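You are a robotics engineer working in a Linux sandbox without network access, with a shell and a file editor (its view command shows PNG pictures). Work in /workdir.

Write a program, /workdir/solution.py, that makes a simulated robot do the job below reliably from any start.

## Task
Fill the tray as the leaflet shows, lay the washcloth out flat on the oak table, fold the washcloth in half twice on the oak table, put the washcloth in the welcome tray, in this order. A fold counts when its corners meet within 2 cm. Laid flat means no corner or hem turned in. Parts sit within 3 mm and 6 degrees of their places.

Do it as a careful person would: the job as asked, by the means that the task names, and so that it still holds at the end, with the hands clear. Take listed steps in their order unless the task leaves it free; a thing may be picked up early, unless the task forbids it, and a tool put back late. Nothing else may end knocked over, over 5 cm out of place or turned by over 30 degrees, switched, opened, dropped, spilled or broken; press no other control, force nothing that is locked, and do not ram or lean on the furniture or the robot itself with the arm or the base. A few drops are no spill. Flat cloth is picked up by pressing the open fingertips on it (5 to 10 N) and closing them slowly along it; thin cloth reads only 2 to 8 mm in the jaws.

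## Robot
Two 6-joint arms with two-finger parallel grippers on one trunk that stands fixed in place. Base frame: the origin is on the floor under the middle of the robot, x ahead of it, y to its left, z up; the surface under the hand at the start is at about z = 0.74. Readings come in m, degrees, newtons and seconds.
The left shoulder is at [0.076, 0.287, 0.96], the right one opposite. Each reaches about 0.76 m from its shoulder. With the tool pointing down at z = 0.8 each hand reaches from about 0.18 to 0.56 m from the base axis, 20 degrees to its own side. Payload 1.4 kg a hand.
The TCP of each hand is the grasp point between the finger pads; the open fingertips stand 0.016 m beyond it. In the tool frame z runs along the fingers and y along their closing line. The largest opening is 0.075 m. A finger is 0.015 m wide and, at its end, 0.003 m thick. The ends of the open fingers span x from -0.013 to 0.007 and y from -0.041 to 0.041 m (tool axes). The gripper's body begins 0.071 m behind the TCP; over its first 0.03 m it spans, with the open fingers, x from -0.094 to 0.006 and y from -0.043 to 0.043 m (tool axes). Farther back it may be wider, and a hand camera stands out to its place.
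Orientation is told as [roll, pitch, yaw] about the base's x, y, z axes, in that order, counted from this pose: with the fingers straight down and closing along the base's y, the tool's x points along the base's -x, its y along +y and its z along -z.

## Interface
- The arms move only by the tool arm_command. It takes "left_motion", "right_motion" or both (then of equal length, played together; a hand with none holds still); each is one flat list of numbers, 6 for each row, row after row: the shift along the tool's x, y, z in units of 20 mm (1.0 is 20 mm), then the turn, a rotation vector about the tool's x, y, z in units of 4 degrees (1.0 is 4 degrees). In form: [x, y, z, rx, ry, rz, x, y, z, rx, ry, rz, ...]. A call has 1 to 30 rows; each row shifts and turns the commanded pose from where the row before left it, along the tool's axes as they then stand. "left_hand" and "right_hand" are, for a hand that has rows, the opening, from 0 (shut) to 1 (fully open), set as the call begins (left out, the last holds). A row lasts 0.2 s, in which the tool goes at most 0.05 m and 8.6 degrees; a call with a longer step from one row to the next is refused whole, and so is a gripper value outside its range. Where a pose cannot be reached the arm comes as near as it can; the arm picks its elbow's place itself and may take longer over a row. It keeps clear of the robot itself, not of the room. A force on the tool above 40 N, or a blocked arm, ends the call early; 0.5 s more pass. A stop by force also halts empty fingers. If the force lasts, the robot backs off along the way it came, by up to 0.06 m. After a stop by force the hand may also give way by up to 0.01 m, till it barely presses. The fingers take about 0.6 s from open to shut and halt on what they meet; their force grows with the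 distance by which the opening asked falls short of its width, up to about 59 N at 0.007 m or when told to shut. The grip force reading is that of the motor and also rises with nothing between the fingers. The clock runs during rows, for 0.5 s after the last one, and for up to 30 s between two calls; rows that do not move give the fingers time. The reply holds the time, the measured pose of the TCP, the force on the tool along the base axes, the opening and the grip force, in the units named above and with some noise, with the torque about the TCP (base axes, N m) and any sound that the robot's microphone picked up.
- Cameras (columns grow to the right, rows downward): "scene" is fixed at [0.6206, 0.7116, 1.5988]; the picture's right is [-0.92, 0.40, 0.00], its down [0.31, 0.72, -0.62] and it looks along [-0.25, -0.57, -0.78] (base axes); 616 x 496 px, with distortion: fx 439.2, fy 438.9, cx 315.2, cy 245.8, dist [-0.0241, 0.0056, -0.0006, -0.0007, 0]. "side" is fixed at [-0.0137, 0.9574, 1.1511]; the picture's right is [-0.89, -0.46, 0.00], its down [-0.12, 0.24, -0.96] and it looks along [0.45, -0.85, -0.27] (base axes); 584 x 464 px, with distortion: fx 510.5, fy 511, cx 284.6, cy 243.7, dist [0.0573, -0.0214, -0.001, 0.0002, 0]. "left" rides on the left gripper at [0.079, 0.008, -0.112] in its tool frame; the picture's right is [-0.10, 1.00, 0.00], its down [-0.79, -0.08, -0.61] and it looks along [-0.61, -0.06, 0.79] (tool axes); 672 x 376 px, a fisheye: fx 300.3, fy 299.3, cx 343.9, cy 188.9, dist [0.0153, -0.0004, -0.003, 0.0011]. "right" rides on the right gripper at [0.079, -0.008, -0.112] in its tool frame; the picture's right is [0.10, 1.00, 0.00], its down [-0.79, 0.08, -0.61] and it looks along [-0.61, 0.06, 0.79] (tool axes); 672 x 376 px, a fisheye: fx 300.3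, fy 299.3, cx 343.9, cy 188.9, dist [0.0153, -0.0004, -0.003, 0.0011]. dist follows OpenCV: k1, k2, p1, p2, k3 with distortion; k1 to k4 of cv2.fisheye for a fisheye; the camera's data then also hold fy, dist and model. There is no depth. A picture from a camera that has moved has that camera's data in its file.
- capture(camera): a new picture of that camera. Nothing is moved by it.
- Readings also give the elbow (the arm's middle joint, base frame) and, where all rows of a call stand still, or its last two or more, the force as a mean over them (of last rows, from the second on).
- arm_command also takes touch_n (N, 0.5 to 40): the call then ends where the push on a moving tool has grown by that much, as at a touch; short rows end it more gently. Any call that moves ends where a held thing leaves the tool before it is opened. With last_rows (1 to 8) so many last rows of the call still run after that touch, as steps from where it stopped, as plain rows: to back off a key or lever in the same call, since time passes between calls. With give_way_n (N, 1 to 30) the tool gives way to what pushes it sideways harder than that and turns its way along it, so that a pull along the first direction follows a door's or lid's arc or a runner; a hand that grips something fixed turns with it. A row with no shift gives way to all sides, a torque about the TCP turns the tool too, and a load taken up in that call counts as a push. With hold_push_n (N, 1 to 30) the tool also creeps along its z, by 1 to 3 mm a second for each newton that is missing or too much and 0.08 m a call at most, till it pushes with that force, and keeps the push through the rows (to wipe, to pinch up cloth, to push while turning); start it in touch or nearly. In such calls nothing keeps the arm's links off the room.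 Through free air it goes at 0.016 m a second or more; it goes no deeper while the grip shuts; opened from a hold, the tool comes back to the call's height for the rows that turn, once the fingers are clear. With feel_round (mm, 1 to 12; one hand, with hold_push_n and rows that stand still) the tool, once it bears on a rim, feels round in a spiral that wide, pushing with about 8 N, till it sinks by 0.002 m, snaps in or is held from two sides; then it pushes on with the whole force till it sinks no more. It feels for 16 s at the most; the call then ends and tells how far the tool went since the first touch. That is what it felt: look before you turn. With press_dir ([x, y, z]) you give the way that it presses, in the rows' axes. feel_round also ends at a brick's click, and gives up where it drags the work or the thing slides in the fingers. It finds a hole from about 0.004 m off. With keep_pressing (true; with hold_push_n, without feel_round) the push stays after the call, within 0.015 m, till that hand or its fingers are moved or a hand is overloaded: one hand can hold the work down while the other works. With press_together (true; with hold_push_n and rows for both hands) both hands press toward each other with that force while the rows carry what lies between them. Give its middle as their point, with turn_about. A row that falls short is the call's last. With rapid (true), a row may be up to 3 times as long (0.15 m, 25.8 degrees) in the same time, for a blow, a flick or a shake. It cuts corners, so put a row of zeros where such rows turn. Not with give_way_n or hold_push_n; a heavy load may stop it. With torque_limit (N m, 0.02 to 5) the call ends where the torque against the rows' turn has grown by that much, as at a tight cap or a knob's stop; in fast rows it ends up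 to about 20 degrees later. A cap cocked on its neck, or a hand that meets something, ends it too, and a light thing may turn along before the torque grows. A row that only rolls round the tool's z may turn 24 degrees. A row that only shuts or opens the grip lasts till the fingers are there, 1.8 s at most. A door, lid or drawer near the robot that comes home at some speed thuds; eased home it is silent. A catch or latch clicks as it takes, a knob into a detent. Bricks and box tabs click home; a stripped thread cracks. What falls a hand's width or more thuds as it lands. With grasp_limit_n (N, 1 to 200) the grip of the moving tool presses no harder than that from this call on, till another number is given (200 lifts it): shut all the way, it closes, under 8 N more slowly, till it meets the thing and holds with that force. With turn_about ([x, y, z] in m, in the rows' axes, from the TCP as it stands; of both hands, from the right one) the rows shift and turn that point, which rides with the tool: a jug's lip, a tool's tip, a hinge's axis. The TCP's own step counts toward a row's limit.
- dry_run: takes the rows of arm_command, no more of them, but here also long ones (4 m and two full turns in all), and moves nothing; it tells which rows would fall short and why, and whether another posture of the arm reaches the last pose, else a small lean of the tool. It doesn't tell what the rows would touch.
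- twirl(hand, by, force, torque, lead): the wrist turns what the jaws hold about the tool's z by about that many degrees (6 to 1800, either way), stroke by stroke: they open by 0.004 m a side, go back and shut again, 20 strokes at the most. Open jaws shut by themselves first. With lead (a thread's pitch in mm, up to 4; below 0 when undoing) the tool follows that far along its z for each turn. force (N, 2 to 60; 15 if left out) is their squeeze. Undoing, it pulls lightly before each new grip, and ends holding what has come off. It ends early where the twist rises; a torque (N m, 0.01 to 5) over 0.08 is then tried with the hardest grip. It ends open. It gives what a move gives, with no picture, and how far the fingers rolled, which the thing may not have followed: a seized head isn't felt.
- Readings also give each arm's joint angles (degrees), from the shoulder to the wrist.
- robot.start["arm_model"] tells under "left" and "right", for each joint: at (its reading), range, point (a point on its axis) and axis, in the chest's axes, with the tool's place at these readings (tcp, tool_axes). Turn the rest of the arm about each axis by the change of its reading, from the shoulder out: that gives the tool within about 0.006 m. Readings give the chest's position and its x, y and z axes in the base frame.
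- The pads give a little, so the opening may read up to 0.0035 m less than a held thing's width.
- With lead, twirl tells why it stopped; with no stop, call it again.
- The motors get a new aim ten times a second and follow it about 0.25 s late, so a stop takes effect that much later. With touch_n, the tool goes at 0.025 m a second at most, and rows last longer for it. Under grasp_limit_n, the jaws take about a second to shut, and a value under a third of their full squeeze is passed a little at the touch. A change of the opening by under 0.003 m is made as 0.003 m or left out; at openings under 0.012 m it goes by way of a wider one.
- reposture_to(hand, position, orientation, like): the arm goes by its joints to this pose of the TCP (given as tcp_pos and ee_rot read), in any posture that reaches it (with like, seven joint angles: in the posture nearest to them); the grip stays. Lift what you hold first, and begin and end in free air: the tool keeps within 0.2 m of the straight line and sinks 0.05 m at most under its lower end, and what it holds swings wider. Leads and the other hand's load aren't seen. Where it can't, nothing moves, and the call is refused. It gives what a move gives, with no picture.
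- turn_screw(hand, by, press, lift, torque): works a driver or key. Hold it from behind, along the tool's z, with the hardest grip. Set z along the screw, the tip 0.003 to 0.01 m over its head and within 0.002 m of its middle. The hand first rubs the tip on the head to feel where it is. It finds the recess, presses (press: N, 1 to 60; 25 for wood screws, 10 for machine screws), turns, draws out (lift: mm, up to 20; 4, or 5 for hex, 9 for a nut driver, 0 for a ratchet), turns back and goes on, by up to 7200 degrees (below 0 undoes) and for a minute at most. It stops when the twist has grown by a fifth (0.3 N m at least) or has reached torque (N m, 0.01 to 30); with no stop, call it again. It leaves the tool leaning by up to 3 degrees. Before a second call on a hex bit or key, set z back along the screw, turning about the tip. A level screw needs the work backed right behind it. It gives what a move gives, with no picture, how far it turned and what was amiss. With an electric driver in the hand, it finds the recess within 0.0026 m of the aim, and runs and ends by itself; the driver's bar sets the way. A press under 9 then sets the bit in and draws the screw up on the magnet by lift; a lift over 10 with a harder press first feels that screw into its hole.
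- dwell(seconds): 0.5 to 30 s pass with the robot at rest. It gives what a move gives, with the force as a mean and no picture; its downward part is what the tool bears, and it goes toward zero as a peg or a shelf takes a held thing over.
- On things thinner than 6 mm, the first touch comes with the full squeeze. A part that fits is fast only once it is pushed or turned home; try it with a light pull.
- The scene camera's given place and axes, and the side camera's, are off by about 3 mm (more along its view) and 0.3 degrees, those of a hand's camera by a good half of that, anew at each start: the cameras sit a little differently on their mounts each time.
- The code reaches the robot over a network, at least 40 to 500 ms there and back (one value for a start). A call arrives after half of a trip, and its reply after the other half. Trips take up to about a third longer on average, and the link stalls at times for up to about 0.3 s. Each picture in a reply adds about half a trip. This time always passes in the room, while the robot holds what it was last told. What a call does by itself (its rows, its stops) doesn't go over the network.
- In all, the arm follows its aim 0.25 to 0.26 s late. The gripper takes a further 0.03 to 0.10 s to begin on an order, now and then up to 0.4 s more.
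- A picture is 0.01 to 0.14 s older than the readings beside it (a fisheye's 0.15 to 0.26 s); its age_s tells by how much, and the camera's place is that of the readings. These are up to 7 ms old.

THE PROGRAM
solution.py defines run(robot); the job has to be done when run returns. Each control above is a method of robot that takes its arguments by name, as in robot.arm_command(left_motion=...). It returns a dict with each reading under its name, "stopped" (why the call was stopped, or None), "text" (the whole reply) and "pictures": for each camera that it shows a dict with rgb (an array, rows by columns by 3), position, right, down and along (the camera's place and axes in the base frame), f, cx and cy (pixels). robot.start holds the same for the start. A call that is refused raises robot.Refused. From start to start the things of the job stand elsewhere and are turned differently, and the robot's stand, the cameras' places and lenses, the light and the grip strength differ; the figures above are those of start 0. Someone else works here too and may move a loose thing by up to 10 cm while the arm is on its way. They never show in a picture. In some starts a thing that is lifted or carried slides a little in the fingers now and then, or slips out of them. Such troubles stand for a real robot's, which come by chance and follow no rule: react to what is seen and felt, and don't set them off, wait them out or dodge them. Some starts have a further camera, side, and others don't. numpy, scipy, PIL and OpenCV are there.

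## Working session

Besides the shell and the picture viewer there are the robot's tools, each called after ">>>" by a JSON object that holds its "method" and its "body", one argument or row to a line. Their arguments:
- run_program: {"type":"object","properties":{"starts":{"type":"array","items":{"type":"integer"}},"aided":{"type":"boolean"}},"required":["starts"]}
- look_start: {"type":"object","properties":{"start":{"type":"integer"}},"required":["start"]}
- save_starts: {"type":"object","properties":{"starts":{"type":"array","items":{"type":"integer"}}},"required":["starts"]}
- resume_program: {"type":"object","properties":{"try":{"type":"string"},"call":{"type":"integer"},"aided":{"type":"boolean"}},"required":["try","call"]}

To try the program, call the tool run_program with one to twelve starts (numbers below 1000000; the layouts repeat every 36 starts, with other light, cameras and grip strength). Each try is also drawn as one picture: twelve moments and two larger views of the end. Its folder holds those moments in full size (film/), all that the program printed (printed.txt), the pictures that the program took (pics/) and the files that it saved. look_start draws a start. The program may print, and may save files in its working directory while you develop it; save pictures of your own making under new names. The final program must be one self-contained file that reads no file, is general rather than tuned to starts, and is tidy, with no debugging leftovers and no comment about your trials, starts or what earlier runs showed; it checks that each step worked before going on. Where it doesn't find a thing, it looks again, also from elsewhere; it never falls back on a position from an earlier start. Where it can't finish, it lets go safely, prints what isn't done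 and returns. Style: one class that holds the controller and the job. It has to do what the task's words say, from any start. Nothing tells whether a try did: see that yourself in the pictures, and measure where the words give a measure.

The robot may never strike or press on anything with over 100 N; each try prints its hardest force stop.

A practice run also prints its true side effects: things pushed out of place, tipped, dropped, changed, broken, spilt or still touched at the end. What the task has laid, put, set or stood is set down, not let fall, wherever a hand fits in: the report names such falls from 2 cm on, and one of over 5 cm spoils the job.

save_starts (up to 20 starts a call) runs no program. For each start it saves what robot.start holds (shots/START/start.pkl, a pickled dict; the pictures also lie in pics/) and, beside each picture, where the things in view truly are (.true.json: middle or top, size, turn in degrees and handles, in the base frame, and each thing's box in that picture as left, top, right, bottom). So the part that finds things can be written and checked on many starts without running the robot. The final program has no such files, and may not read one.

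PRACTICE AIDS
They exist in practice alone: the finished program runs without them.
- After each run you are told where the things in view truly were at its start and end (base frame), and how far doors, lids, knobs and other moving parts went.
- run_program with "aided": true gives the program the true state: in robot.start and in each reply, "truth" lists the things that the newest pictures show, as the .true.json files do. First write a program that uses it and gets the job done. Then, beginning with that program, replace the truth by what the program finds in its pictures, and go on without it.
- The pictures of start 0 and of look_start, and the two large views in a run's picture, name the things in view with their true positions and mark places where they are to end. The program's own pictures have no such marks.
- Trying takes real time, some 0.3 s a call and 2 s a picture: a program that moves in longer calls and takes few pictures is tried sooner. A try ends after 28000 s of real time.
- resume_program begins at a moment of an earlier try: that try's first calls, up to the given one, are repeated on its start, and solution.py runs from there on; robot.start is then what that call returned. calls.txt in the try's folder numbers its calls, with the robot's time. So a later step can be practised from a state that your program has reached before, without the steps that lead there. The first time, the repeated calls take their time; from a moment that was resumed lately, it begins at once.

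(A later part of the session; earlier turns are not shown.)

```bash
cd /workdir/dev; ls; wc -l src/*.py; cat src/h_cloth.py
```

```text
__pycache__
build.py
calib.pkl
common.py
cv.py
cz.py
devtools.py
devtools_names.py
e1.py
e2.py
e3.py
e4.py
ed.py
exp
fs.py
fs1.py
fs2.py
go.sh
job.py
kin.py
lg.py
ov.py
rp.py
sheet.py
src
src_ctx10a
src_ctx11a
src_ctx12a
src_ctx13a
src_ctx14a
src_ctx6
src_ctx9a
st.py
t1.py
t10.py
t11.py
t12.py
t13.py
t14.py
t15.py
t16.py
t17.py
t18.py
t19.py
t2.py
t20.py
t21.py
t22.py
t23.py
t24.py
t25.py
t26.py
t27.py
t28.py
t29.py
t3.py
t30.py
t31.py
t32.py
t33.py
t34.py
t35.py
t36.py
t4.py
t40.py
t41.py
t42.py
t43.py
t44.py
t45.py
t46.py
t47.py
t48.py
t5.py
t50.py
t51.py
t52.py
t53.py
t54.py
t55.py
t56.py
t57.py
t58.py
t59.py
t6.py
t60.py
t61.py
t62.py
t63.py
t64.py
t65.py
t66.py
t67.py
t68.py
t69.py
t7.py
t70.py
t71.py
t72.py
t73.py
t74.py
t75.py
t76.py
t77.py
t78.py
t79.py
t8.py
t80.py
t81.py
t82.py
t83.py
t84.py
t85.py
t86.py
t87.py
t88.py
t89.py
t9.py
t90.py
t91.py
t92.py
t93.py
t94.py
t95.py
t96.py
t97.py
trayfit.py
zoom.py
   175 src/a_head.py
   242 src/b_arm.py
   266 src/c_sight.py
   223 src/d_plan.py
    14 src/e_reach.py
   254 src/f_find.py
   643 src/g_parts.py
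   608 src/h_cloth.py
    79 src/i_job.py
  2504 total

    # ------------------------------------------------------------------ seeing the cloth

    def footprint(self, views, middle, half, height=0.004):
        """The cloth's outline near a spot, counterclockwise in even steps, and where the pictures cut it off; None if it is not there."""
        grid = self.level_grid(np.subtract(middle[:2], half), np.add(middle[:2], half), TABLE + height, STEP)
        votes, seen = np.zeros((2,) + grid.shape[:2])
        for view in views:
            pixels = self.project(view, grid)
            weight = self.clear(view, pixels) * unit(view["place"] - grid)[..., 2] ** 16
            votes += weight * self.sample(self.likeness(view, "cloth"), pixels)
            seen += weight
        mask = ndimage.gaussian_filter(votes / (seen + 1e-12), 0.6) > 0.5
        contours = cv2.findContours(np.uint8(ndimage.binary_closing(mask, iterations=2) | mask), cv2.RETR_EXTERNAL, cv2.CHAIN_APPROX_NONE)[0]
        contour = max(contours, key=cv2.contourArea, default=None)
        if contour is None or cv2.contourArea(contour) * STEP ** 2 < 0.001:
            return None, None
        j, i = contour[:, 0].T
        points = np.c_[ndimage.gaussian_filter1d(grid[i, j], 1, axis=0, mode="wrap"), ~ndimage.binary_erosion(seen > 1e-9, iterations=2)[i, j]]
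        points = points if enclosed(points) > 0 else points[::-1]
        run = np.cumsum(size((points - np.roll(points, 1, 0))[:, :2]))
        points = self.resample(np.arange(0, run[-1], STEP), run, points, period=run[-1])
        return points[:, :3], points[:, 3] > 0

    def see_cloth(self, about, height=0.004):
        """The whole outline of the cloth, from as many pictures as it takes, beginning with these points."""
        views, places = [], [self.patch(self.site + [x, y, 0], 0.17) for x, y in ((0, 0), (0, 0.22), (0, -0.25), (0.2, 0))]
        for _ in range(8):
            views.append(self.observe(HANDS, about, 0.34, 0, views, 0.2))
            views = [view for view in views if view is not None]
            outline, cut = self.footprint(views, self.site, 0.55, height)
            if outline is not None and not cut.any():
                self.cloth_views = views
                return outline
            if outline is not None:
                about = np.r_[self.patch(outline[cut][cut.sum() // 2], 0.06), outline[cut][::10]]
            elif places:
                about = places.pop(0)
        raise RuntimeError("the washcloth is not to be seen")

    @staticmethod
    def tips(outline, cut=None):
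        """The corners of an outline: index, point, angle and inward heading."""
        count = round(0.022 / STEP)
        before, after = (heading((np.roll(outline, shift, 0) - outline).T) for shift in (count, -count))
        angle = (before - after) % 360
        sharpest = (angle == ndimage.minimum_filter1d(angle, count + 1, mode="wrap")) & (angle < 140)
        if cut is not None:
            sharpest &= ~ndimage.maximum_filter1d(cut, count + 1, mode="wrap")
        return [dict(index=k, point=outline[k], angle=angle[k], inward=after[k] + angle[k] / 2) for k in np.flatnonzero(sharpest)]

    @staticmethod
    def between(outline, one, two):
        """The stretch of an outline from one corner to another."""
        return np.roll(outline, -one["index"], 0)[:(two["index"] - one["index"]) % len(outline) + 1]

    def hems(self, outline):
        """Pairs of corners, with how unlike the ends of one whole hem they look."""
        pairs = []
        for one, two in itertools.permutations(self.tips(outline), 2):
            arc = self.between(outline, one, two)
            if size(arc[-1] - arc[0]) > 0.1:
                courses = np.unwrap(heading((arc[10:] - arc[:-10]).T), period=360)
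                dents = np.clip(-np.diff(courses[::8]), 0, None).sum()
                blunt = sum(max(tip["angle"] - 95, 0) / 20 + max(70 - tip["angle"], 0) / 60 for tip in (one, two))
                doubled = sum(size((tip["point"] - point)[:2]) < 0.05 for tip in (one, two) for point in self.doubled)
                pairs.append((abs(len(arc) * STEP - CLOTH) / 0.04 + dents / 50 + np.ptp(courses) / 100 + blunt + 1.5 * doubled, one, two))
        return sorted(pairs, key=lambda pair: pair[0])

    def square(self, outline):
        """The corners of a cloth that lies open, from the near left one on counterclockwise, and how far it is from flat."""
        tips = [tip for tip in self.tips(outline) if tip["angle"] < 115]
        if len(tips) != 4:
            return None, np.inf
        faults = [(1 - enclosed(outline) / CLOTH ** 2) * CLOTH]
        for one, two in zip(tips, tips[1:] + tips[:1]):
            arc = self.between(outline, one, two)
            faults += [CLOTH - size(arc[-1] - arc[0]), 1.3 * abs((arc - arc[0]) @ np.cross(UP, unit(arc[-1] - arc[0]))).max()]
        corners = np.array([tip["point"] - 0.002 * toward(tip["inward"]) for tip in tips])
        return np.roll(corners, -(corners[:, 0] - corners[:, 1]).argmin(), 0), max(faults)

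    def tip_again(self, view, known):
        """The point at which to pinch a corner, from a closer picture; the corner may stand up from the table."""
        tips = []
        for height in (0.006, 0.022, 0.04):
            outline, cut = self.footprint([view], known["point"], 0.09, height)
            tips += [(size((tip["point"] - known["point"])[:2]) + abs(wrap(tip["inward"] - known["inward"])) / 3000 + height / 3, tip)
                     for tip in ([] if outline is None else self.tips(outline, cut))]
        _, tip = min(tips + [(0.06, known)], key=lambda pair: pair[0])
        point = tip["point"] + 0.022 * toward(tip["inward"])
        if tip is known and self.sample(self.likeness(view, "cloth"), self.project(view, point[None]))[0] < 0.5:
            raise RuntimeError("the washcloth's corner is not where it was")
        self.say("tip again", tip is not known, (tip["point"] - known["point"]) * 1000)
        return point

    def box(self, outline):
        """Middle, forward and leftward directions and half sizes of the rectangle round an outline."""
        middle, _, angle = cv2.minAreaRect(np.float32(outline[:, :2]))
        ahead = toward(wrap(angle, 90))
        left = np.cross(UP, ahead)
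        return spot(middle, TABLE), ahead, left, np.ptp(outline @ ahead) / 2, np.ptp(outline @ left) / 2

    def hem(self, view, point, out, reach=0.035):
        """How far beyond a point the cloth ends in a level direction; None if a picture does not show it."""
        offsets = np.arange(-reach, reach, 0.001)
        lines = point + offsets[:, None, None] * out + np.linspace(-0.008, 0.008, 5)[:, None] * np.cross(UP, out)
        pixels = self.project(view, lines)
        like, free = self.sample(self.likeness(view, "cloth"), pixels) > 0.5, self.clear(view, pixels)
        ends = ndimage.binary_erosion(free, np.ones((5, 1)))[:-1] & like[:-1] & ~like[1:]
        found = [offsets[np.flatnonzero(column)[-1]] + 0.0005 for column in ends.T if column.any()]
        return np.median(found) if len(found) > 2 else None

    def corner(self, view, guess, one, two, reach=0.035):
        """Where a picture shows the corner whose hems face these two ways; None if it does not."""
        for _ in range(2):
            for out, other in ((one, two), (two, one)):
                beyond = self.hem(view, guess - 0.025 * other, out, reach)
                if beyond is None:
                    return None
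                guess = guess + beyond * out
        return guess

    def find_site(self, views):
        """Choose where the cloth is to be spread: beside the tray, just inside the table's near edge."""
        grid = self.level_grid((0.13, self.tray[1] - 0.2), (self.tray[0] - 0.12, self.tray[1] + 0.45), TABLE, STEP)
        rises, seen = np.zeros((2, len(grid) - 2))
        for view in views:
            pixels = self.project(view, grid)
            free = self.clear(view, pixels)
            bright, free = self.sample(self.tints(view), pixels)[..., 2], free[2:] & free[:-2]
            rises += (np.clip(bright[2:] - bright[:-2], -0.3, 0.3) * free).sum(1)
            seen += free.sum(1)
        self.edge = grid[(rises / (seen + 100)).argmax() + 1, 0, 0]
        self.site = np.array([max(self.edge + 0.034, 0.235) + CLOTH / 2, max(self.tray[1] + 0.29, 0.03), TABLE])

    # ------------------------------------------------------------------ handling the cloth

    def pinches(self, hand, point, across, opening, skews=(0,)):
        """Ways to pinch at a spot with the jaws closing about along a heading, the best first."""
        side, skew, pitch = (np.ravel(axis) for axis in np.meshgrid((90, -90), skews, np.arange(-45, 41, 5)))
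        out = heading(point - self.arm[hand]["base"])
        yaws = out + wrap(across + side + skew - out)
        tools = facing(yaws, pitch)
        places = spot(point, self.floor(point) + 0.004) - TIP * tools[..., 2]
        costs = np.max([self.strain(hand, places, tools, np.full(len(yaws), width), ()) for width in (opening, opening / 2, 0)], 0)
        costs += abs(skew) / 30 + abs(pitch + 5) / 30
        return [dict(hand=hand, point=point, yaw=yaws[k], tool=tools[k], cost=costs[k]) for k in np.argsort(costs)
                if np.isfinite(costs[k]) and point[0] - abs(tools[k, 0, 1]) * opening / 2 > self.edge - 0.002]

    def pair(self, options, opening):
        """The easiest two of these pinches, one for each hand, in which the hands keep apart; None if there are none."""
        best, bodies = {}, []
        for hand in HANDS:
            best[hand] = sorted(options[hand], key=lambda option: option["cost"])[:25]
            if not best[hand]:
                return None
            points, tools = (np.array([option[key] for option in best[hand]]) for key in ("point", "tool"))
            places = points - TIP * tools[..., 2]
            bodies.append(self.body(hand, np.stack([self.joints_for(hand, places + far * self.retreat(tools), tools) for far in (0, 0.1)], 1), opening))
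        gaps = self.apart((bodies[0][0][:, None], bodies[0][1]), bodies[1]).min(-1)
        costs = np.where(gaps > 0.065, np.add.outer(*([option["cost"] for option in best[hand]] for hand in HANDS)), np.inf)
        choice = np.unravel_index(costs.argmin(), costs.shape)
        return {hand: best[hand][k] for hand, k in zip(HANDS, choice)} if np.isfinite(costs.min()) else None

    def by_tips(self, hand, point, tool, ease=True):
        """The tool pose that brings the fingertips to a point."""
        tool = self.eased(hand, point - TIP * tool[:, 2], tool) if ease else tool
        return point - TIP * tool[:, 2], tool

    @staticmethod
    def fingertips(pose):
        return pose[0] + TIP * pose[1][:, 2]

    def clearance(self, poses, width):
        """Distance between the two arms at tool poses."""
        return self.apart(*(self.body(hand, self.joints_for(hand, *poses[hand]), width) for hand in HANDS))

    def abreast(self, points, tools):
        """Tool poses that bring both hands' fingertips to points, leaning apart as far as the hands need."""
        hinge = np.cross(UP, unit(points["left"] - points["right"]))
        for lean in np.radians(range(0, 60, 8)):
            poses = {hand: self.by_tips(hand, points[hand], turn(-self.arm[hand]["side"] * lean * hinge) @ tools[hand]) for hand in HANDS}
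            if self.clearance(poses, 0.02) > 0.065:
                break
        return poses

    def hover(self, grips, opening):
        """Bring hands over the spots of their pinches, and look."""
        for hand in HANDS:
            if hand not in grips:
                self.park(hand)
        for aside in np.arange(0, 0.07, 0.015):
            poses = {hand: self.clear_pose(hand, grip["point"] - TIP * grip["tool"][:, 2] - [0, aside * self.arm[hand]["side"], 0],
                                           grip["tool"], self.retreat(grip["tool"])) for hand, grip in grips.items()}
            if len(poses) < 2 or self.clearance(poses, JAW) > 0.06:
                break
        for k, (hand, pose) in enumerate(poses.items()):
            with self.at_work(list(poses)[:k]):
                self.travel(hand, self.joints_for(hand, *pose), opening)
        return {hand: self.look(hand) for hand in grips}

    def haul(self, paths, step=0.025, **options):
        """Straight moves with cloth in the jaws."""
        why = self.glide(paths, step, stray=0.06, **options)
        if why or min(self.width(hand) for hand in paths) < 0.001:
            raise RuntimeError(f"the washcloth is no longer held as it was: {why}")

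    def press(self, grips, height, force):
        """Press the fingertips on the cloth; returns the tool poses at which they meet it."""
        poses = {hand: self.by_tips(hand, spot(grip["point"], self.floor(grip["point"]) + height), grip["tool"], False) for hand, grip in grips.items()}
        if self.glide({hand: [(place + 0.04 * self.retreat(tool), tool), (place + 0.012 * UP, tool)] for hand, (place, tool) in poses.items()},
                      0.02, stray=0.03):
            raise RuntimeError("the hands cannot get down to the washcloth")
        tracks = {}
        for hand, pose in poses.items():
            q, lag = self.joints_for(hand, *pose), self.solve(hand, *self.aim[hand]) - self.joints(hand)
            tracks[hand] = self.within_range(hand, q + 0.8 * lag + np.outer((0, 0.5, 1, 1), self.bearing(hand, q, -force * UP) - q))
        self.play(tracks)
        for _ in range(2):
            lacking = {hand: force - self.now[hand + "_ft_force"][2] for hand in grips}
            if max(lacking.values()) > force / 2:
                self.say("press more", lacking)
                self.play({hand: self.within_range(hand, np.array([self.bearing(hand, self.solve(hand, *self.aim[hand]), -lack * UP)] * 2))
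                           for hand, lack in lacking.items() if lack > force / 2})
< truncated lines 364-506 >
...= spot(self.site + [0, 0.06 * np.sign(self.site[1] - outline[:, 1].mean()), 0] - outline.mean(0), 0)
            self.say("uncover", name, shift)
            self.nudge(outline, shift, -outline @ shift)

    def tumble(self, outline):
        """Lift the cloth by its rightmost corner, so that it hangs open, and lay it down with its lowest corner on the right."""
        for tip in sorted(self.tips(outline), key=lambda tip: tip["point"][1] + self.dice.uniform(0, 0.05)):
            point = tip["point"] + 0.022 * toward(tip["inward"])
            top = self.site + [0, -0.09, 0.42]
            stations = [spot(point + share * (top - point), TABLE + height) for share, height in ((0, 0.06), (0.4, 0.2), (0.8, 0.34), (1, 0.42))]
            stations += [self.site + [0, y, height] for y, height in ((-0.02, 0.3), (0.08, 0.16), (0.16, 0.05), (0.18, 0.012))]
            self.say("tumble", point)
            if self.drag(point, tip["inward"] + 90, stations, 0.002):
                return

    def flatten(self):
        """Lay the cloth out flat at its site; returns its corners."""
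        last, before, strokes = "spread", float(self.folded), []
        for attempt in range(2 * self.patience):
            outline = self.see_cloth(self.patch(self.site, 0.17))
            (corners, fault), share = self.square(outline), enclosed(outline) / CLOTH ** 2
            self.report("seen", outline, fault)
            placed = fault < 0.06 and abs(heading(corners[3] - corners[0])) < 15 and self.near_grips(corners)
            if placed and fault < 0.012 + 0.001 * min(attempt, 8):
                return corners
            with self.attempt(self.abandon_cloth):
                if placed and strokes:
                    self.say("smooth", self.smooth(corners, strokes.pop(0)))
                    continue
                hems = [(cost + self.dice.uniform(0, 0.15 * attempt), one, two) for cost, one, two in self.hems(outline)]
                plans = [(cost, self.plan_spread(one, two)) for cost, one, two in hems[:6]]
                _, plan = min(((cost + 0.4 * share * plan["cost"], plan) for cost, plan in plans if plan), key=lambda pair: pair[0], default=(0, None))
                self.say("hems", " ".join(f"{c:.1f}/{p['cost'] if p else 99:.1f}" for c, p in plans))
                shift = self.site + [0.02, 0, 0] - spot((outline.min(0) + outline.max(0)) / 2, TABLE)
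                stuck = share < min(before + 0.05, 0.7) if last == "spread" else last == "tumble" and self.doubled
                before = share
                if last != "nudge" and not stuck and size(shift) > 0.03 and hems and not plans[0][1]:
                    last = "nudge"
                    self.say("nudge", shift)
                    self.nudge(outline, shift, -outline @ shift)
                elif plan and not stuck:
                    last, strokes = "spread", [(0, 1), (3, 2)]
                    self.say("spread", plan["way"], *[np.r_[g["tip"]["point"][:2] * 1000, g["yaw"], g["end"]].round() for g in plan["grips"].values()])
                    self.spread(**plan)
                else:
                    last = "tumble"
                    self.tumble(outline)
        raise RuntimeError("the washcloth does not lie flat")

    # ------------------------------------------------------------------ folding and stowing the cloth

    def near_grips(self, corners):
        """The pinches with which both hands take the near hem of the open cloth by its ends; None if they cannot."""
        left, options = unit(corners[0] - corners[1]), {}
        back = np.cross(UP, left)
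        for hand, corner in zip(HANDS, corners):
            side = self.arm[hand]["side"]
            options[hand] = [grip for grip in self.pinches(hand, corner - 0.014 * back + 0.018 * side * left, heading(back), 0.033, (0, -15, 15))
                             if abs(grip["yaw"] - heading(left) + 90 - 90 * side) < 20]
        return self.pair(options, 0.033)

    def fold_over(self, corners):
        """Fold the flat cloth's near hem onto its far one, with a hand at each corner.

        The top layer is laid a little to the left, since it takes the inner way round the second fold.
        """
        ahead, left = unit(corners[2:].sum(0) - corners[:2].sum(0)), unit(corners[0] - corners[1])
        near, far, out = dict(zip(HANDS, corners[:2])), dict(zip(HANDS, corners[:1:-1])), dict(zip(HANDS, (left, -left)))
        grips = self.near_grips(corners)
        for hand, view in self.hover(grips, 0.033).items():
            found = self.corner(view, near[hand], np.cross(UP, left), out[hand], 0.02)
            if found is None:
                raise RuntimeError("the washcloth's corner is not where it was")
            grips[hand]["point"] = grips[hand]["point"] + found - near[hand]
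        self.pinch(grips)
        self.folded = True
        self.report("pinched")
        starts = {hand: grip["point"] for hand, grip in grips.items()}
        pull = np.clip(starts["left"][0] / 2 + starts["right"][0] / 2 - 0.24, 0, None) * ahead
        far = {hand: far[hand] - pull for hand in HANDS}
        flaps = {hand: np.interp(self.width(hand), (0.0023, 0.0033, 0.005), (0.02, 0.03, 0.035)) * ahead + 0.018 * out[hand] for hand in HANDS}
        ends = {hand: far[hand] - flaps[hand] for hand in HANDS}

        def path(stations):
            path = [self.abreast({hand: spot(starts[hand] - pull + share * (ends[hand] - starts[hand] + pull), TABLE + height) for hand in HANDS},
                                 {hand: turn(np.radians(roll) * left) @ facing(grips[hand]["yaw"], -5) for hand in HANDS}) for share, height, roll in stations]
            return {hand: [station[hand] for station in path] for hand in HANDS}

        self.haul(path(((0, 0.025, 0), (0.1, 0.05, 0), (0.3, 0.085, 7), (0.5, 0.1, 14), (0.7, 0.085, 25))), 0.02)
        for hand in HANDS:
            found = self.corner(self.look(hand), far[hand] - 0.01 * ahead, ahead, out[hand])
            self.spy.log[-1].update(found=found)
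            if found is not None:
                far[hand], ends[hand] = found, found - flaps[hand]
        spare = size(ends["left"] - ends["right"]) - size(starts["left"] - starts["right"]) - 0.008
        ends = {hand: ends[hand] - spare / 2 * out[hand] + 0.01 * left - {"left": -0.002, "right": 0.004}[hand] * ahead for hand in HANDS}
        self.haul(path(((0.85, 0.055, 35), (0.94, 0.028, 35))), 0.015)
        for hand in HANDS:
            view, point = self.look(hand), spot(far[hand] - 0.008 * out[hand], TABLE + 0.004)
            beyond = self.hem(view, point, ahead, 0.025), self.hem(view, point - CLOTH / 2 * ahead - 0.012 * out[hand] + 0.005 * UP, -ahead)
            self.say("bottom layer", hand, [b and round(b * 1000) for b in beyond])
            if None not in beyond:
                ends[hand] = ends[hand] + np.clip(sum(beyond) / 2, -0.008, 0.008) * ahead
        self.report("short")
        self.haul(path(((1, 0.025, 35), (1, 0.016, 35))), 0.01)
        self.report("over")
        self.let_go(HANDS, 0.03, 0.02 * ahead + 0.02 * UP)

    def fold_across(self, outline):
        """Fold the right end of the once folded cloth onto its left end.

        The left hand does it, while the right one's camera watches from above how far the new fold has rolled.
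        """
        middle, ahead, left, depth, length = self.box(outline)
        along = (outline - middle) @ left
        near = [outline[(abs(along - side * (length - 0.035)) < 0.02) & ((outline - middle) @ ahead < 0)].mean(0) for side in (1, -1)]
        left = unit(near[0] - near[1])
        hand, ahead = "left", np.cross(left, UP)
        line = spot(middle + ((near[0] - middle) @ ahead + 0.106) * ahead, TABLE + 0.009)
        view = self.observe(["right"], [line + y * left + x * ahead for y in np.linspace(-1, 1, 7) * (length + 0.02) for x in (-0.02, 0.03)], 0.3)
        post = self.solve("right", *self.aim["right"])
        beyond = [view and self.hem(view, line + side * length * left, side * left, 0.02) for side in (1, -1)]
        self.spy.log[-1].update(watch="before", line=line, left=left, length=length)
        if None in beyond:
            raise RuntimeError("the washcloth's ends are not to be seen")
        line, length = line + (beyond[0] - beyond[1]) / 2 * left, length + sum(beyond) / 2
        grip = next((grip for grip in self.pinches(hand, line - (length - 0.025) * left, heading(left), 0.042) if abs(grip["yaw"]) < 90), None)
        if not grip:
            raise RuntimeError("the washcloth's end is out of reach")
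        found = self.corner(self.hover({hand: grip}, 0.042)[hand], line - length * left + 0.046 * ahead, ahead, -left, 0.02)
        if found is None:
            raise RuntimeError("the washcloth's end is not where it was")
        start = self.pinch({hand: grip}, 0.003)[hand]
        self.report("pinched")
        if self.width(hand) < 0.0046:
            raise RuntimeError("the fingers have not caught both layers of the washcloth")
        goal = end = line + ((start - line) @ ahead - 0.001) * ahead + (length - 0.048) * left

        def carry(stations, step, **options):
            self.haul({hand: [self.by_tips(hand, spot(start + share * (end - start), TABLE + height), turn(-np.radians(roll) * ahead) @ grip["tool"])
                              for share, height, roll in stations]}, step, **options)

        def slack():
            bulge = self.hem(self.look("right"), line + 0.02 * ahead, -left)
            self.spy.log[-1].update(watch="held", bulge=bulge)
            if bulge is None:
                raise RuntimeError("the washcloth's fold is not where it should be")
            self.say("slack", 2000 * bulge + 3, (goal - self.fingertips(self.pose(hand))) * 1000)
            return 2 * bulge + 0.003

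        carry(((0.1, 0.045, 0), (0.3, 0.085, 9), (0.5, 0.1, 18), (0.7, 0.085, 32), (0.87, 0.06, 45), (1, 0.036, 45)), 0.02)
        with self.at_work([hand]):
            self.travel("right", post)
            for _ in range(4):
                step = slack()
                end = end + 0.8 * (np.clip(step, 0, 0.025) * left + (goal - self.fingertips(self.pose(hand))) @ ahead * ahead)
                if step < 0.004:
                    break
                carry([(1, 0.032, 45)], 0.008)
            carry([(1, 0.024, 45)], 0.008)
            slack()
            self.park("right")
        self.report("over")
        self.let_go([hand], 0.035, 0.02 * left + 0.02 * UP)
        self.park(hand)
        self.travel("right", post)
        slack()
        self.spy.log[-1].update(watch="after")

    def layers(self, outline):
        """How many times a cloth with this outline is neatly folded: 2, 1, or else 0."""
        _, _, _, depth, length = self.box(outline)
        neat = enclosed(outline) > 0.85 * 4 * depth * length and 0.14 < 2 * depth < 0.17
        return neat * (2 * (0.14 < 2 * length < 0.172) + (0.285 < 2 * length < 0.322))

    def fold_twice(self):
        """Lay the cloth out flat and fold it twice, beginning anew where a fold goes wrong."""
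        done = tries = 0
        for _ in range(self.patience):
            corners = None if done else self.flatten()
            with self.attempt(self.abandon_cloth):
                self.fold_across(outline) if done else self.fold_over(corners)
            outline = self.see_cloth(self.patch((0.45, self.site[1] + 0.07 * done), (0.1, 0.17 - 0.07 * done)), 0.008 + 0.004 * done)
            count = self.layers(outline)
            self.report(f"fold{done + 1}", outline, np.array(self.box(outline)[3:]) * 2000, count)
            if count == 2 and done:
                return
            tries = tries + 1 if done else 0
            done = int(count == 1 and tries < 3)
        raise RuntimeError("the washcloth is not folded")

    def draw_in(self, outline):
        """Take the folded cloth by its closed fold and draw it over the rim into the tray's bay.

        The hand leans back over the cloth on the way, which keeps the layers from sliding on each other.
        """
        middle, ahead, left, _, length = self.box(outline)
        point, frame = middle - (length - 0.04) * left + 0.012 * UP, turn([0, 0, self.tray[2]])
        bay = self.tray_points([BAY[0], 0, BAY_FLOOR])
        x, y, _ = (point - bay) @ frame
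        stations = [(point + 0.012 * UP - 0.01 * left, 0, 10)] * int(y > 0.15) + [(bay + frame @ [share * x, run, rise], -swing * x, 40) for share, run, rise, swing in (
            (0.4, 0.24, 0.045, 180), (0.05, 0.19, 0.065, 100), (0, 0.13, 0.065, 20), (0, 0.05, 0.055, 0), (0, 0.01, 0.035, 0),
            (0, -0.02, 0.015, 0)) if run < max(y - 0.02, -0.01)]

        def poses(grip):
            square = turn(np.radians(-heading(ahead)) * UP) @ grip["tool"]
            return [(station, frame @ turn(np.radians(yaw) * UP) @ turn([-np.radians(roll), 0, 0]) @ square) for station, yaw, roll in stations]

        grips = [grip for hand in HANDS for grip in self.pinches(hand, point, heading(left), 0.064, (0, -15, 15)) if abs(grip["yaw"]) < 90]
        for grip in grips:
            station, tool = poses(grip)[-1]
            grip["cost"] += 6 * size(twist(self.by_tips(grip["hand"], station, tool)[1] @ tool.T)) + 8 * size((bay - self.arm[grip["hand"]]["base"])[:2])
        if not grips:
            raise RuntimeError("the washcloth's fold is out of reach")
        grip = min(grips, key=lambda grip: grip["cost"])
        hand = grip["hand"]
        beyond = self.hem(self.hover({hand: grip}, 0.064)[hand], point - 0.04 * left, -left, 0.02)
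        if beyond is None:
            raise RuntimeError("the washcloth's fold is not where it was")
        grip["point"] = point - beyond * left
        self.pinch({hand: grip}, 0.006)
        self.report("pinched", None, hand, np.degrees(np.arcsin(grip["tool"][2, 0])), x, y)
        if self.width(hand) < 0.008:
            raise RuntimeError("the fingers have not caught all layers of the washcloth")
        self.haul({hand: [self.by_tips(hand, *pose) for pose in poses(grip)]}, 0.015)
        self.report("in", None, np.degrees(twist(self.pose(hand)[1] @ poses(grip)[-1][1].T)).round())
        self.let_go([hand], 0.06)

    def stow(self):
        """Put the folded cloth into the tray's bay."""
        about = self.patch((0.45, self.site[1] + 0.07), 0.1)
        for attempt in range(self.patience):
            self.refind_tray()
            outline = self.see_cloth(about, 0.018 if attempt else 0.012)
            beyond = (abs(self.tray_local(outline)[:, :2] - (BAY[0], 0)) - BAY[1:]).max()
            self.report("stowed" if attempt else "before", outline, np.array(self.box(outline)[3:]) * 2000, beyond, heading(self.box(outline)[1]))
            if beyond < 0.004 * attempt:
                return
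            with self.attempt(self.abandon_cloth):
                self.draw_in(outline)
                about = self.patch(self.tray_points([BAY[0], 0, 0]), 0.11)
        raise RuntimeError("the washcloth is not in the tray")
```

View /workdir/v/a.png

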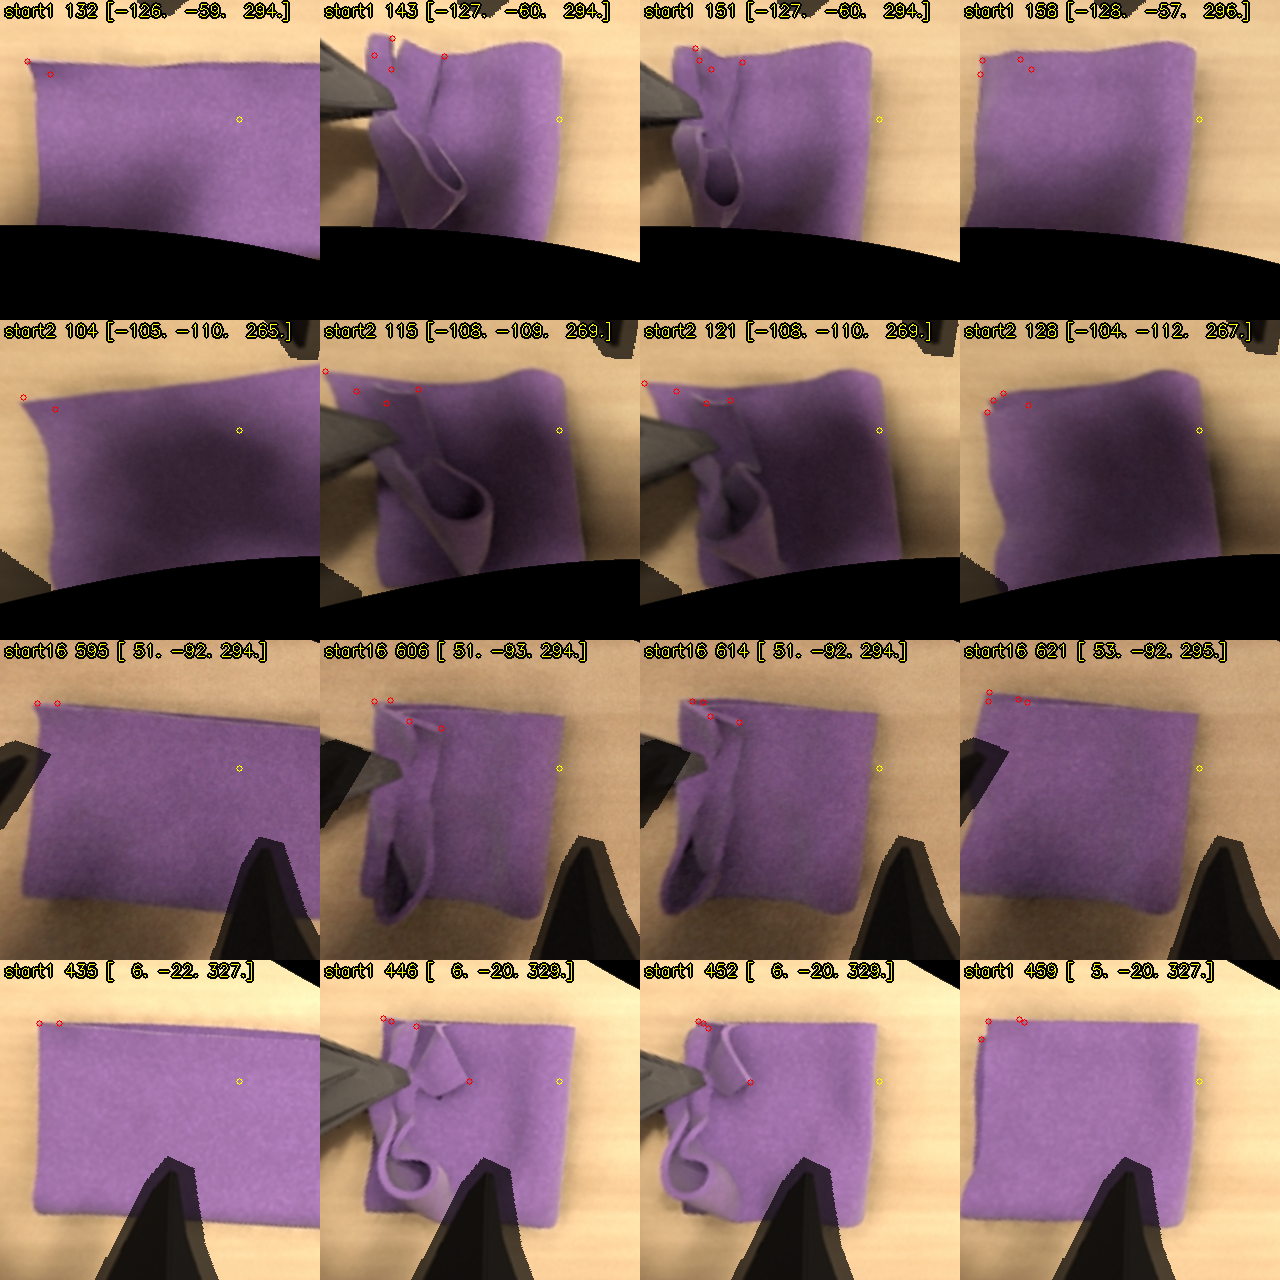

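```bash
cd /workdir/dev; sed -n 198,350p src/h_cloth.py
```

```text
            with self.at_work(list(poses)[:k]):
                self.travel(hand, self.joints_for(hand, *pose), opening)
        return {hand: self.look(hand) for hand in grips}

    def haul(self, paths, step=0.025, **options):
        """Straight moves with cloth in the jaws."""
        why = self.glide(paths, step, stray=0.06, **options)
        if why or min(self.width(hand) for hand in paths) < 0.001:
            raise RuntimeError(f"the washcloth is no longer held as it was: {why}")

    def press(self, grips, height, force):
        """Press the fingertips on the cloth; returns the tool poses at which they meet it."""
        poses = {hand: self.by_tips(hand, spot(grip["point"], self.floor(grip["point"]) + height), grip["tool"], False) for hand, grip in grips.items()}
        if self.glide({hand: [(place + 0.04 * self.retreat(tool), tool), (place + 0.012 * UP, tool)] for hand, (place, tool) in poses.items()},
                      0.02, stray=0.03):
            raise RuntimeError("the hands cannot get down to the washcloth")
        tracks = {}
        for hand, pose in poses.items():
            q, lag = self.joints_for(hand, *pose), self.solve(hand, *self.aim[hand]) - self.joints(hand)
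            tracks[hand] = self.within_range(hand, q + 0.8 * lag + np.outer((0, 0.5, 1, 1), self.bearing(hand, q, -force * UP) - q))
        self.play(tracks)
        for _ in range(2):
            lacking = {hand: force - self.now[hand + "_ft_force"][2] for hand in grips}
            if max(lacking.values()) > force / 2:
                self.say("press more", lacking)
                self.play({hand: self.within_range(hand, np.array([self.bearing(hand, self.solve(hand, *self.aim[hand]), -lack * UP)] * 2))
                           for hand, lack in lacking.items() if lack > force / 2})
        return poses

    def pinch(self, grips, height=0.002, force=7.5):
        """Press the open fingertips on the cloth, shut them and lift a little; returns where they pressed."""
        poses = self.press(grips, height, force)
        spots = {hand: self.fingertips(self.pose(hand)) for hand in grips}
        self.hold_still(list(grips), 2, 0.0, grasp_limit_n=200)
        self.play({hand: self.joints_for(hand, place + np.outer((0, 0.008, 0.016, 0.016), UP), np.array([tool] * 4))
                   for hand, (place, tool) in poses.items()})
        self.say("pinched", [round(self.width(hand) * 1000, 1) for hand in grips])
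        if min(self.width(hand) for hand in grips) < 0.001:
            raise RuntimeError("the fingers have not caught the washcloth")
        return spots

    def let_go(self, hands, opening, sweep=np.zeros(3)):
        """Open the jaws, draw them off the cloth and take the hands up; notes where they leave a corner that is doubled."""
        self.doubled = [self.pose(hand)[0] for hand in hands if self.width(hand) > 0.0062]
        self.hold_still(hands, 1, opening)
        with contextlib.suppress(RuntimeError):
            ends = {hand: self.by_tips(hand, self.fingertips(pose) + sweep, pose[1]) for hand, pose in zip(hands, map(self.goal, hands))}
            self.glide({hand: [end, self.clear_pose(hand, *end)] for hand, end in ends.items()}, 0.015, stray=0.06)
        self.withdraw(hands)

    def abandon_cloth(self):
        """After a mishap: lower whatever part of the cloth is still held onto its site, and let go."""
        holding = [hand for hand in HANDS if 0.001 < self.width(hand) < 0.02]
        for hand in HANDS:
            if hand not in holding:
                self.hold_still([hand], 1, 0.06)
                self.withdraw([hand])
        if holding:
            points, tools = ({hand: self.goal(hand)[k] for hand in holding} for k in (0, 1))
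            middle = np.mean(list(points.values()), 0)
            shift = spot(np.clip(middle - self.site, -0.08, 0.08) + self.site - middle, 0) * (middle[2] > TABLE + 0.1)
            for share in (1, 0):
                ends = {hand: spot(point + shift, self.floor(point + shift) + 0.012 + share * (point[2] - TABLE - 0.02)) for hand, point in points.items()}
                poses = self.abreast(ends, tools) if len(holding) == 2 else {hand: self.by_tips(hand, ends[hand], tools[hand]) for hand in holding}
                self.glide({hand: [pose] for hand, pose in poses.items()}, 0.02, stray=1)
            self.let_go(holding, 0.06)

    def span(self, pose):
        """Distance between the two hands' fingertips, as they stand or as commanded."""
        return size(self.fingertips(pose("left")) - self.fingertips(pose("right")))

    # ------------------------------------------------------------------ laying the cloth out

    def plan_spread(self, one, two):
        """The easiest way to take a hem by its two corners and bring it square before the robot; None if there is none."""
        chord, plans = heading(two["point"] - one["point"]), []
        for hands, way in ((HANDS, -1), (HANDS[::-1], 1)):
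            swing, options = wrap(90 * way - chord), {}
            if abs(swing) > 110:
                continue
            for hand, tip, diagonal in zip(hands, (one, two), (45, 135)):
                options[hand] = self.pinches(hand, tip["point"] + 0.022 * toward(tip["inward"]), tip["inward"] + 90, 0.06, range(-60, 61, 15))
                out = heading(self.site + [way * 0.13, -0.125 * self.arm[hand]["side"], 0] - self.arm[hand]["base"])
                for option in options[hand]:
                    off = option["yaw"] + swing + wrap(chord + diagonal - tip["inward"]) - out
                    option.update(tip=tip, end=out + np.clip(off, -80, 80), cost=option["cost"] + max(abs(off) - 80, 0) / 15)
            grips = self.pair(options, 0.06)
            if grips:
                plans.append(dict(grips=grips, way=way, cost=sum(grip["cost"] for grip in grips.values()) + abs(swing) / 90 + 3 * (way > 0)))
        return min(plans, key=lambda plan: plan["cost"], default=None)

    def spread(self, grips, way, **_):
        """Lift the cloth by two corners, pull the hem between them straight, and lay the cloth out while drawing it along."""
        for hand, view in self.hover(grips, 0.06).items():
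            grips[hand]["point"] = self.tip_again(view, grips[hand]["tip"])
        self.pinch(grips)
        first, line = (grips["left"]["point"] + grips["right"]["point"]) / 2, spot(grips["left"]["point"] - grips["right"]["point"], 0)

        def poses(stations):
            """Paths through stations (middle, gap, share of the turn)."""
            path = [self.abreast(
                {hand: middle - self.arm[hand]["side"] * gap / 2 * toward(90 + (1 - share) * wrap(heading(line) - 90)) for hand in HANDS},
                {hand: facing(grip["yaw"] + share * (grip["end"] - grip["yaw"]), -10) for hand, grip in grips.items()})
                for middle, gap, share in stations]
            return {hand: [station[hand] for station in path] for hand in HANDS}

        top, gap = np.array([0.38, self.site[1], TABLE + 0.33]), min(size(line), 0.22)
        self.haul(poses([(spot(first + share * (top - first), TABLE + height), size(line) + share * (gap - size(line)), share)
                         for share, height in ((0, 0.07), (0.3, 0.16), (0.65, 0.25), (1, 0.33))]))
        while gap < 0.42 and self.span(self.goal) - self.span(self.pose) < 0.012:
            gap += 0.02
            self.haul(poses([(top, gap, 1)]), 0.01, rest=1)
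        gap = self.span(self.pose) + 0.003
        self.say("taut", gap)
        run = 0.357 if way < 0 else min(0.357, self.site[0] - 0.07)
        stations = [(self.site + [way * (0.124 - share * run), 0, height], gap, 1) for share, height in (
            (1, 0.31), (0.93, 0.275), (0.735, 0.215), (0.37, 0.115), (0.09, 0.04), (0, 0.008))]
        self.haul(poses(stations[:1]), 0.02, rest=4)
        self.haul(poses(stations[1:]))
        self.let_go(HANDS, 0.06)

    def smooth(self, corners, ends):
        """Stroke two corners of the open cloth outward, so that its hems straighten; False if the hands cannot."""
        outs = {hand: unit(corners[k] - corners.mean(0)) for hand, k in zip(HANDS, ends)}
        grips = self.pair({hand: self.pinches(hand, corners[k], 0, 0.012, range(-90, 90, 15)) for hand, k in zip(HANDS, ends)}, 0.012)
        if grips:
            for hand, grip in grips.items():
                grip["point"] = grip["point"] - 0.024 * outs[hand]
            self.hover(grips, 0.012)
            tracks = {}
            for hand, (place, tool) in self.press(grips, 0.004, 4).items():
                postures = self.joints_for(hand, place + np.outer((0.005, 0.01, 0.015, 0.02, 0.025, 0.025), outs[hand]), np.array([tool] * 6))
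                tracks[hand] = np.array([self.bearing(hand, q, -4 * UP) for q in postures] + [postures[-1]])
            self.play(tracks)
            self.let_go(HANDS, 0.025)
            self.doubled = []
        return bool(grips)

    def drag(self, point, across, stations, height=0.004):
        """Pinch the cloth with one hand and draw it through stations; False if no hand can."""
        grips = [grip for hand in HANDS for grip in self.pinches(hand, point, across, 0.06, range(-75, 76, 15))[:1]]
        if grips:
            grip = min(grips, key=lambda grip: grip["cost"] + 8 * size((np.array(stations) - self.arm[grip["hand"]]["base"])[:, :2]).max())
            hand = grip["hand"]
            self.hover({hand: grip}, 0.06)
            self.pinch({hand: grip}, height)
            self.haul({hand: [self.by_tips(hand, station, grip["tool"]) for station in stations]})
            self.let_go([hand], 0.06)
        return bool(grips)

    def nudge(self, outline, shift, ranks):
        """Draw the cloth along the table by a part of its outline that ranks first."""
        for k in np.argsort(ranks)[:120:10]:
```

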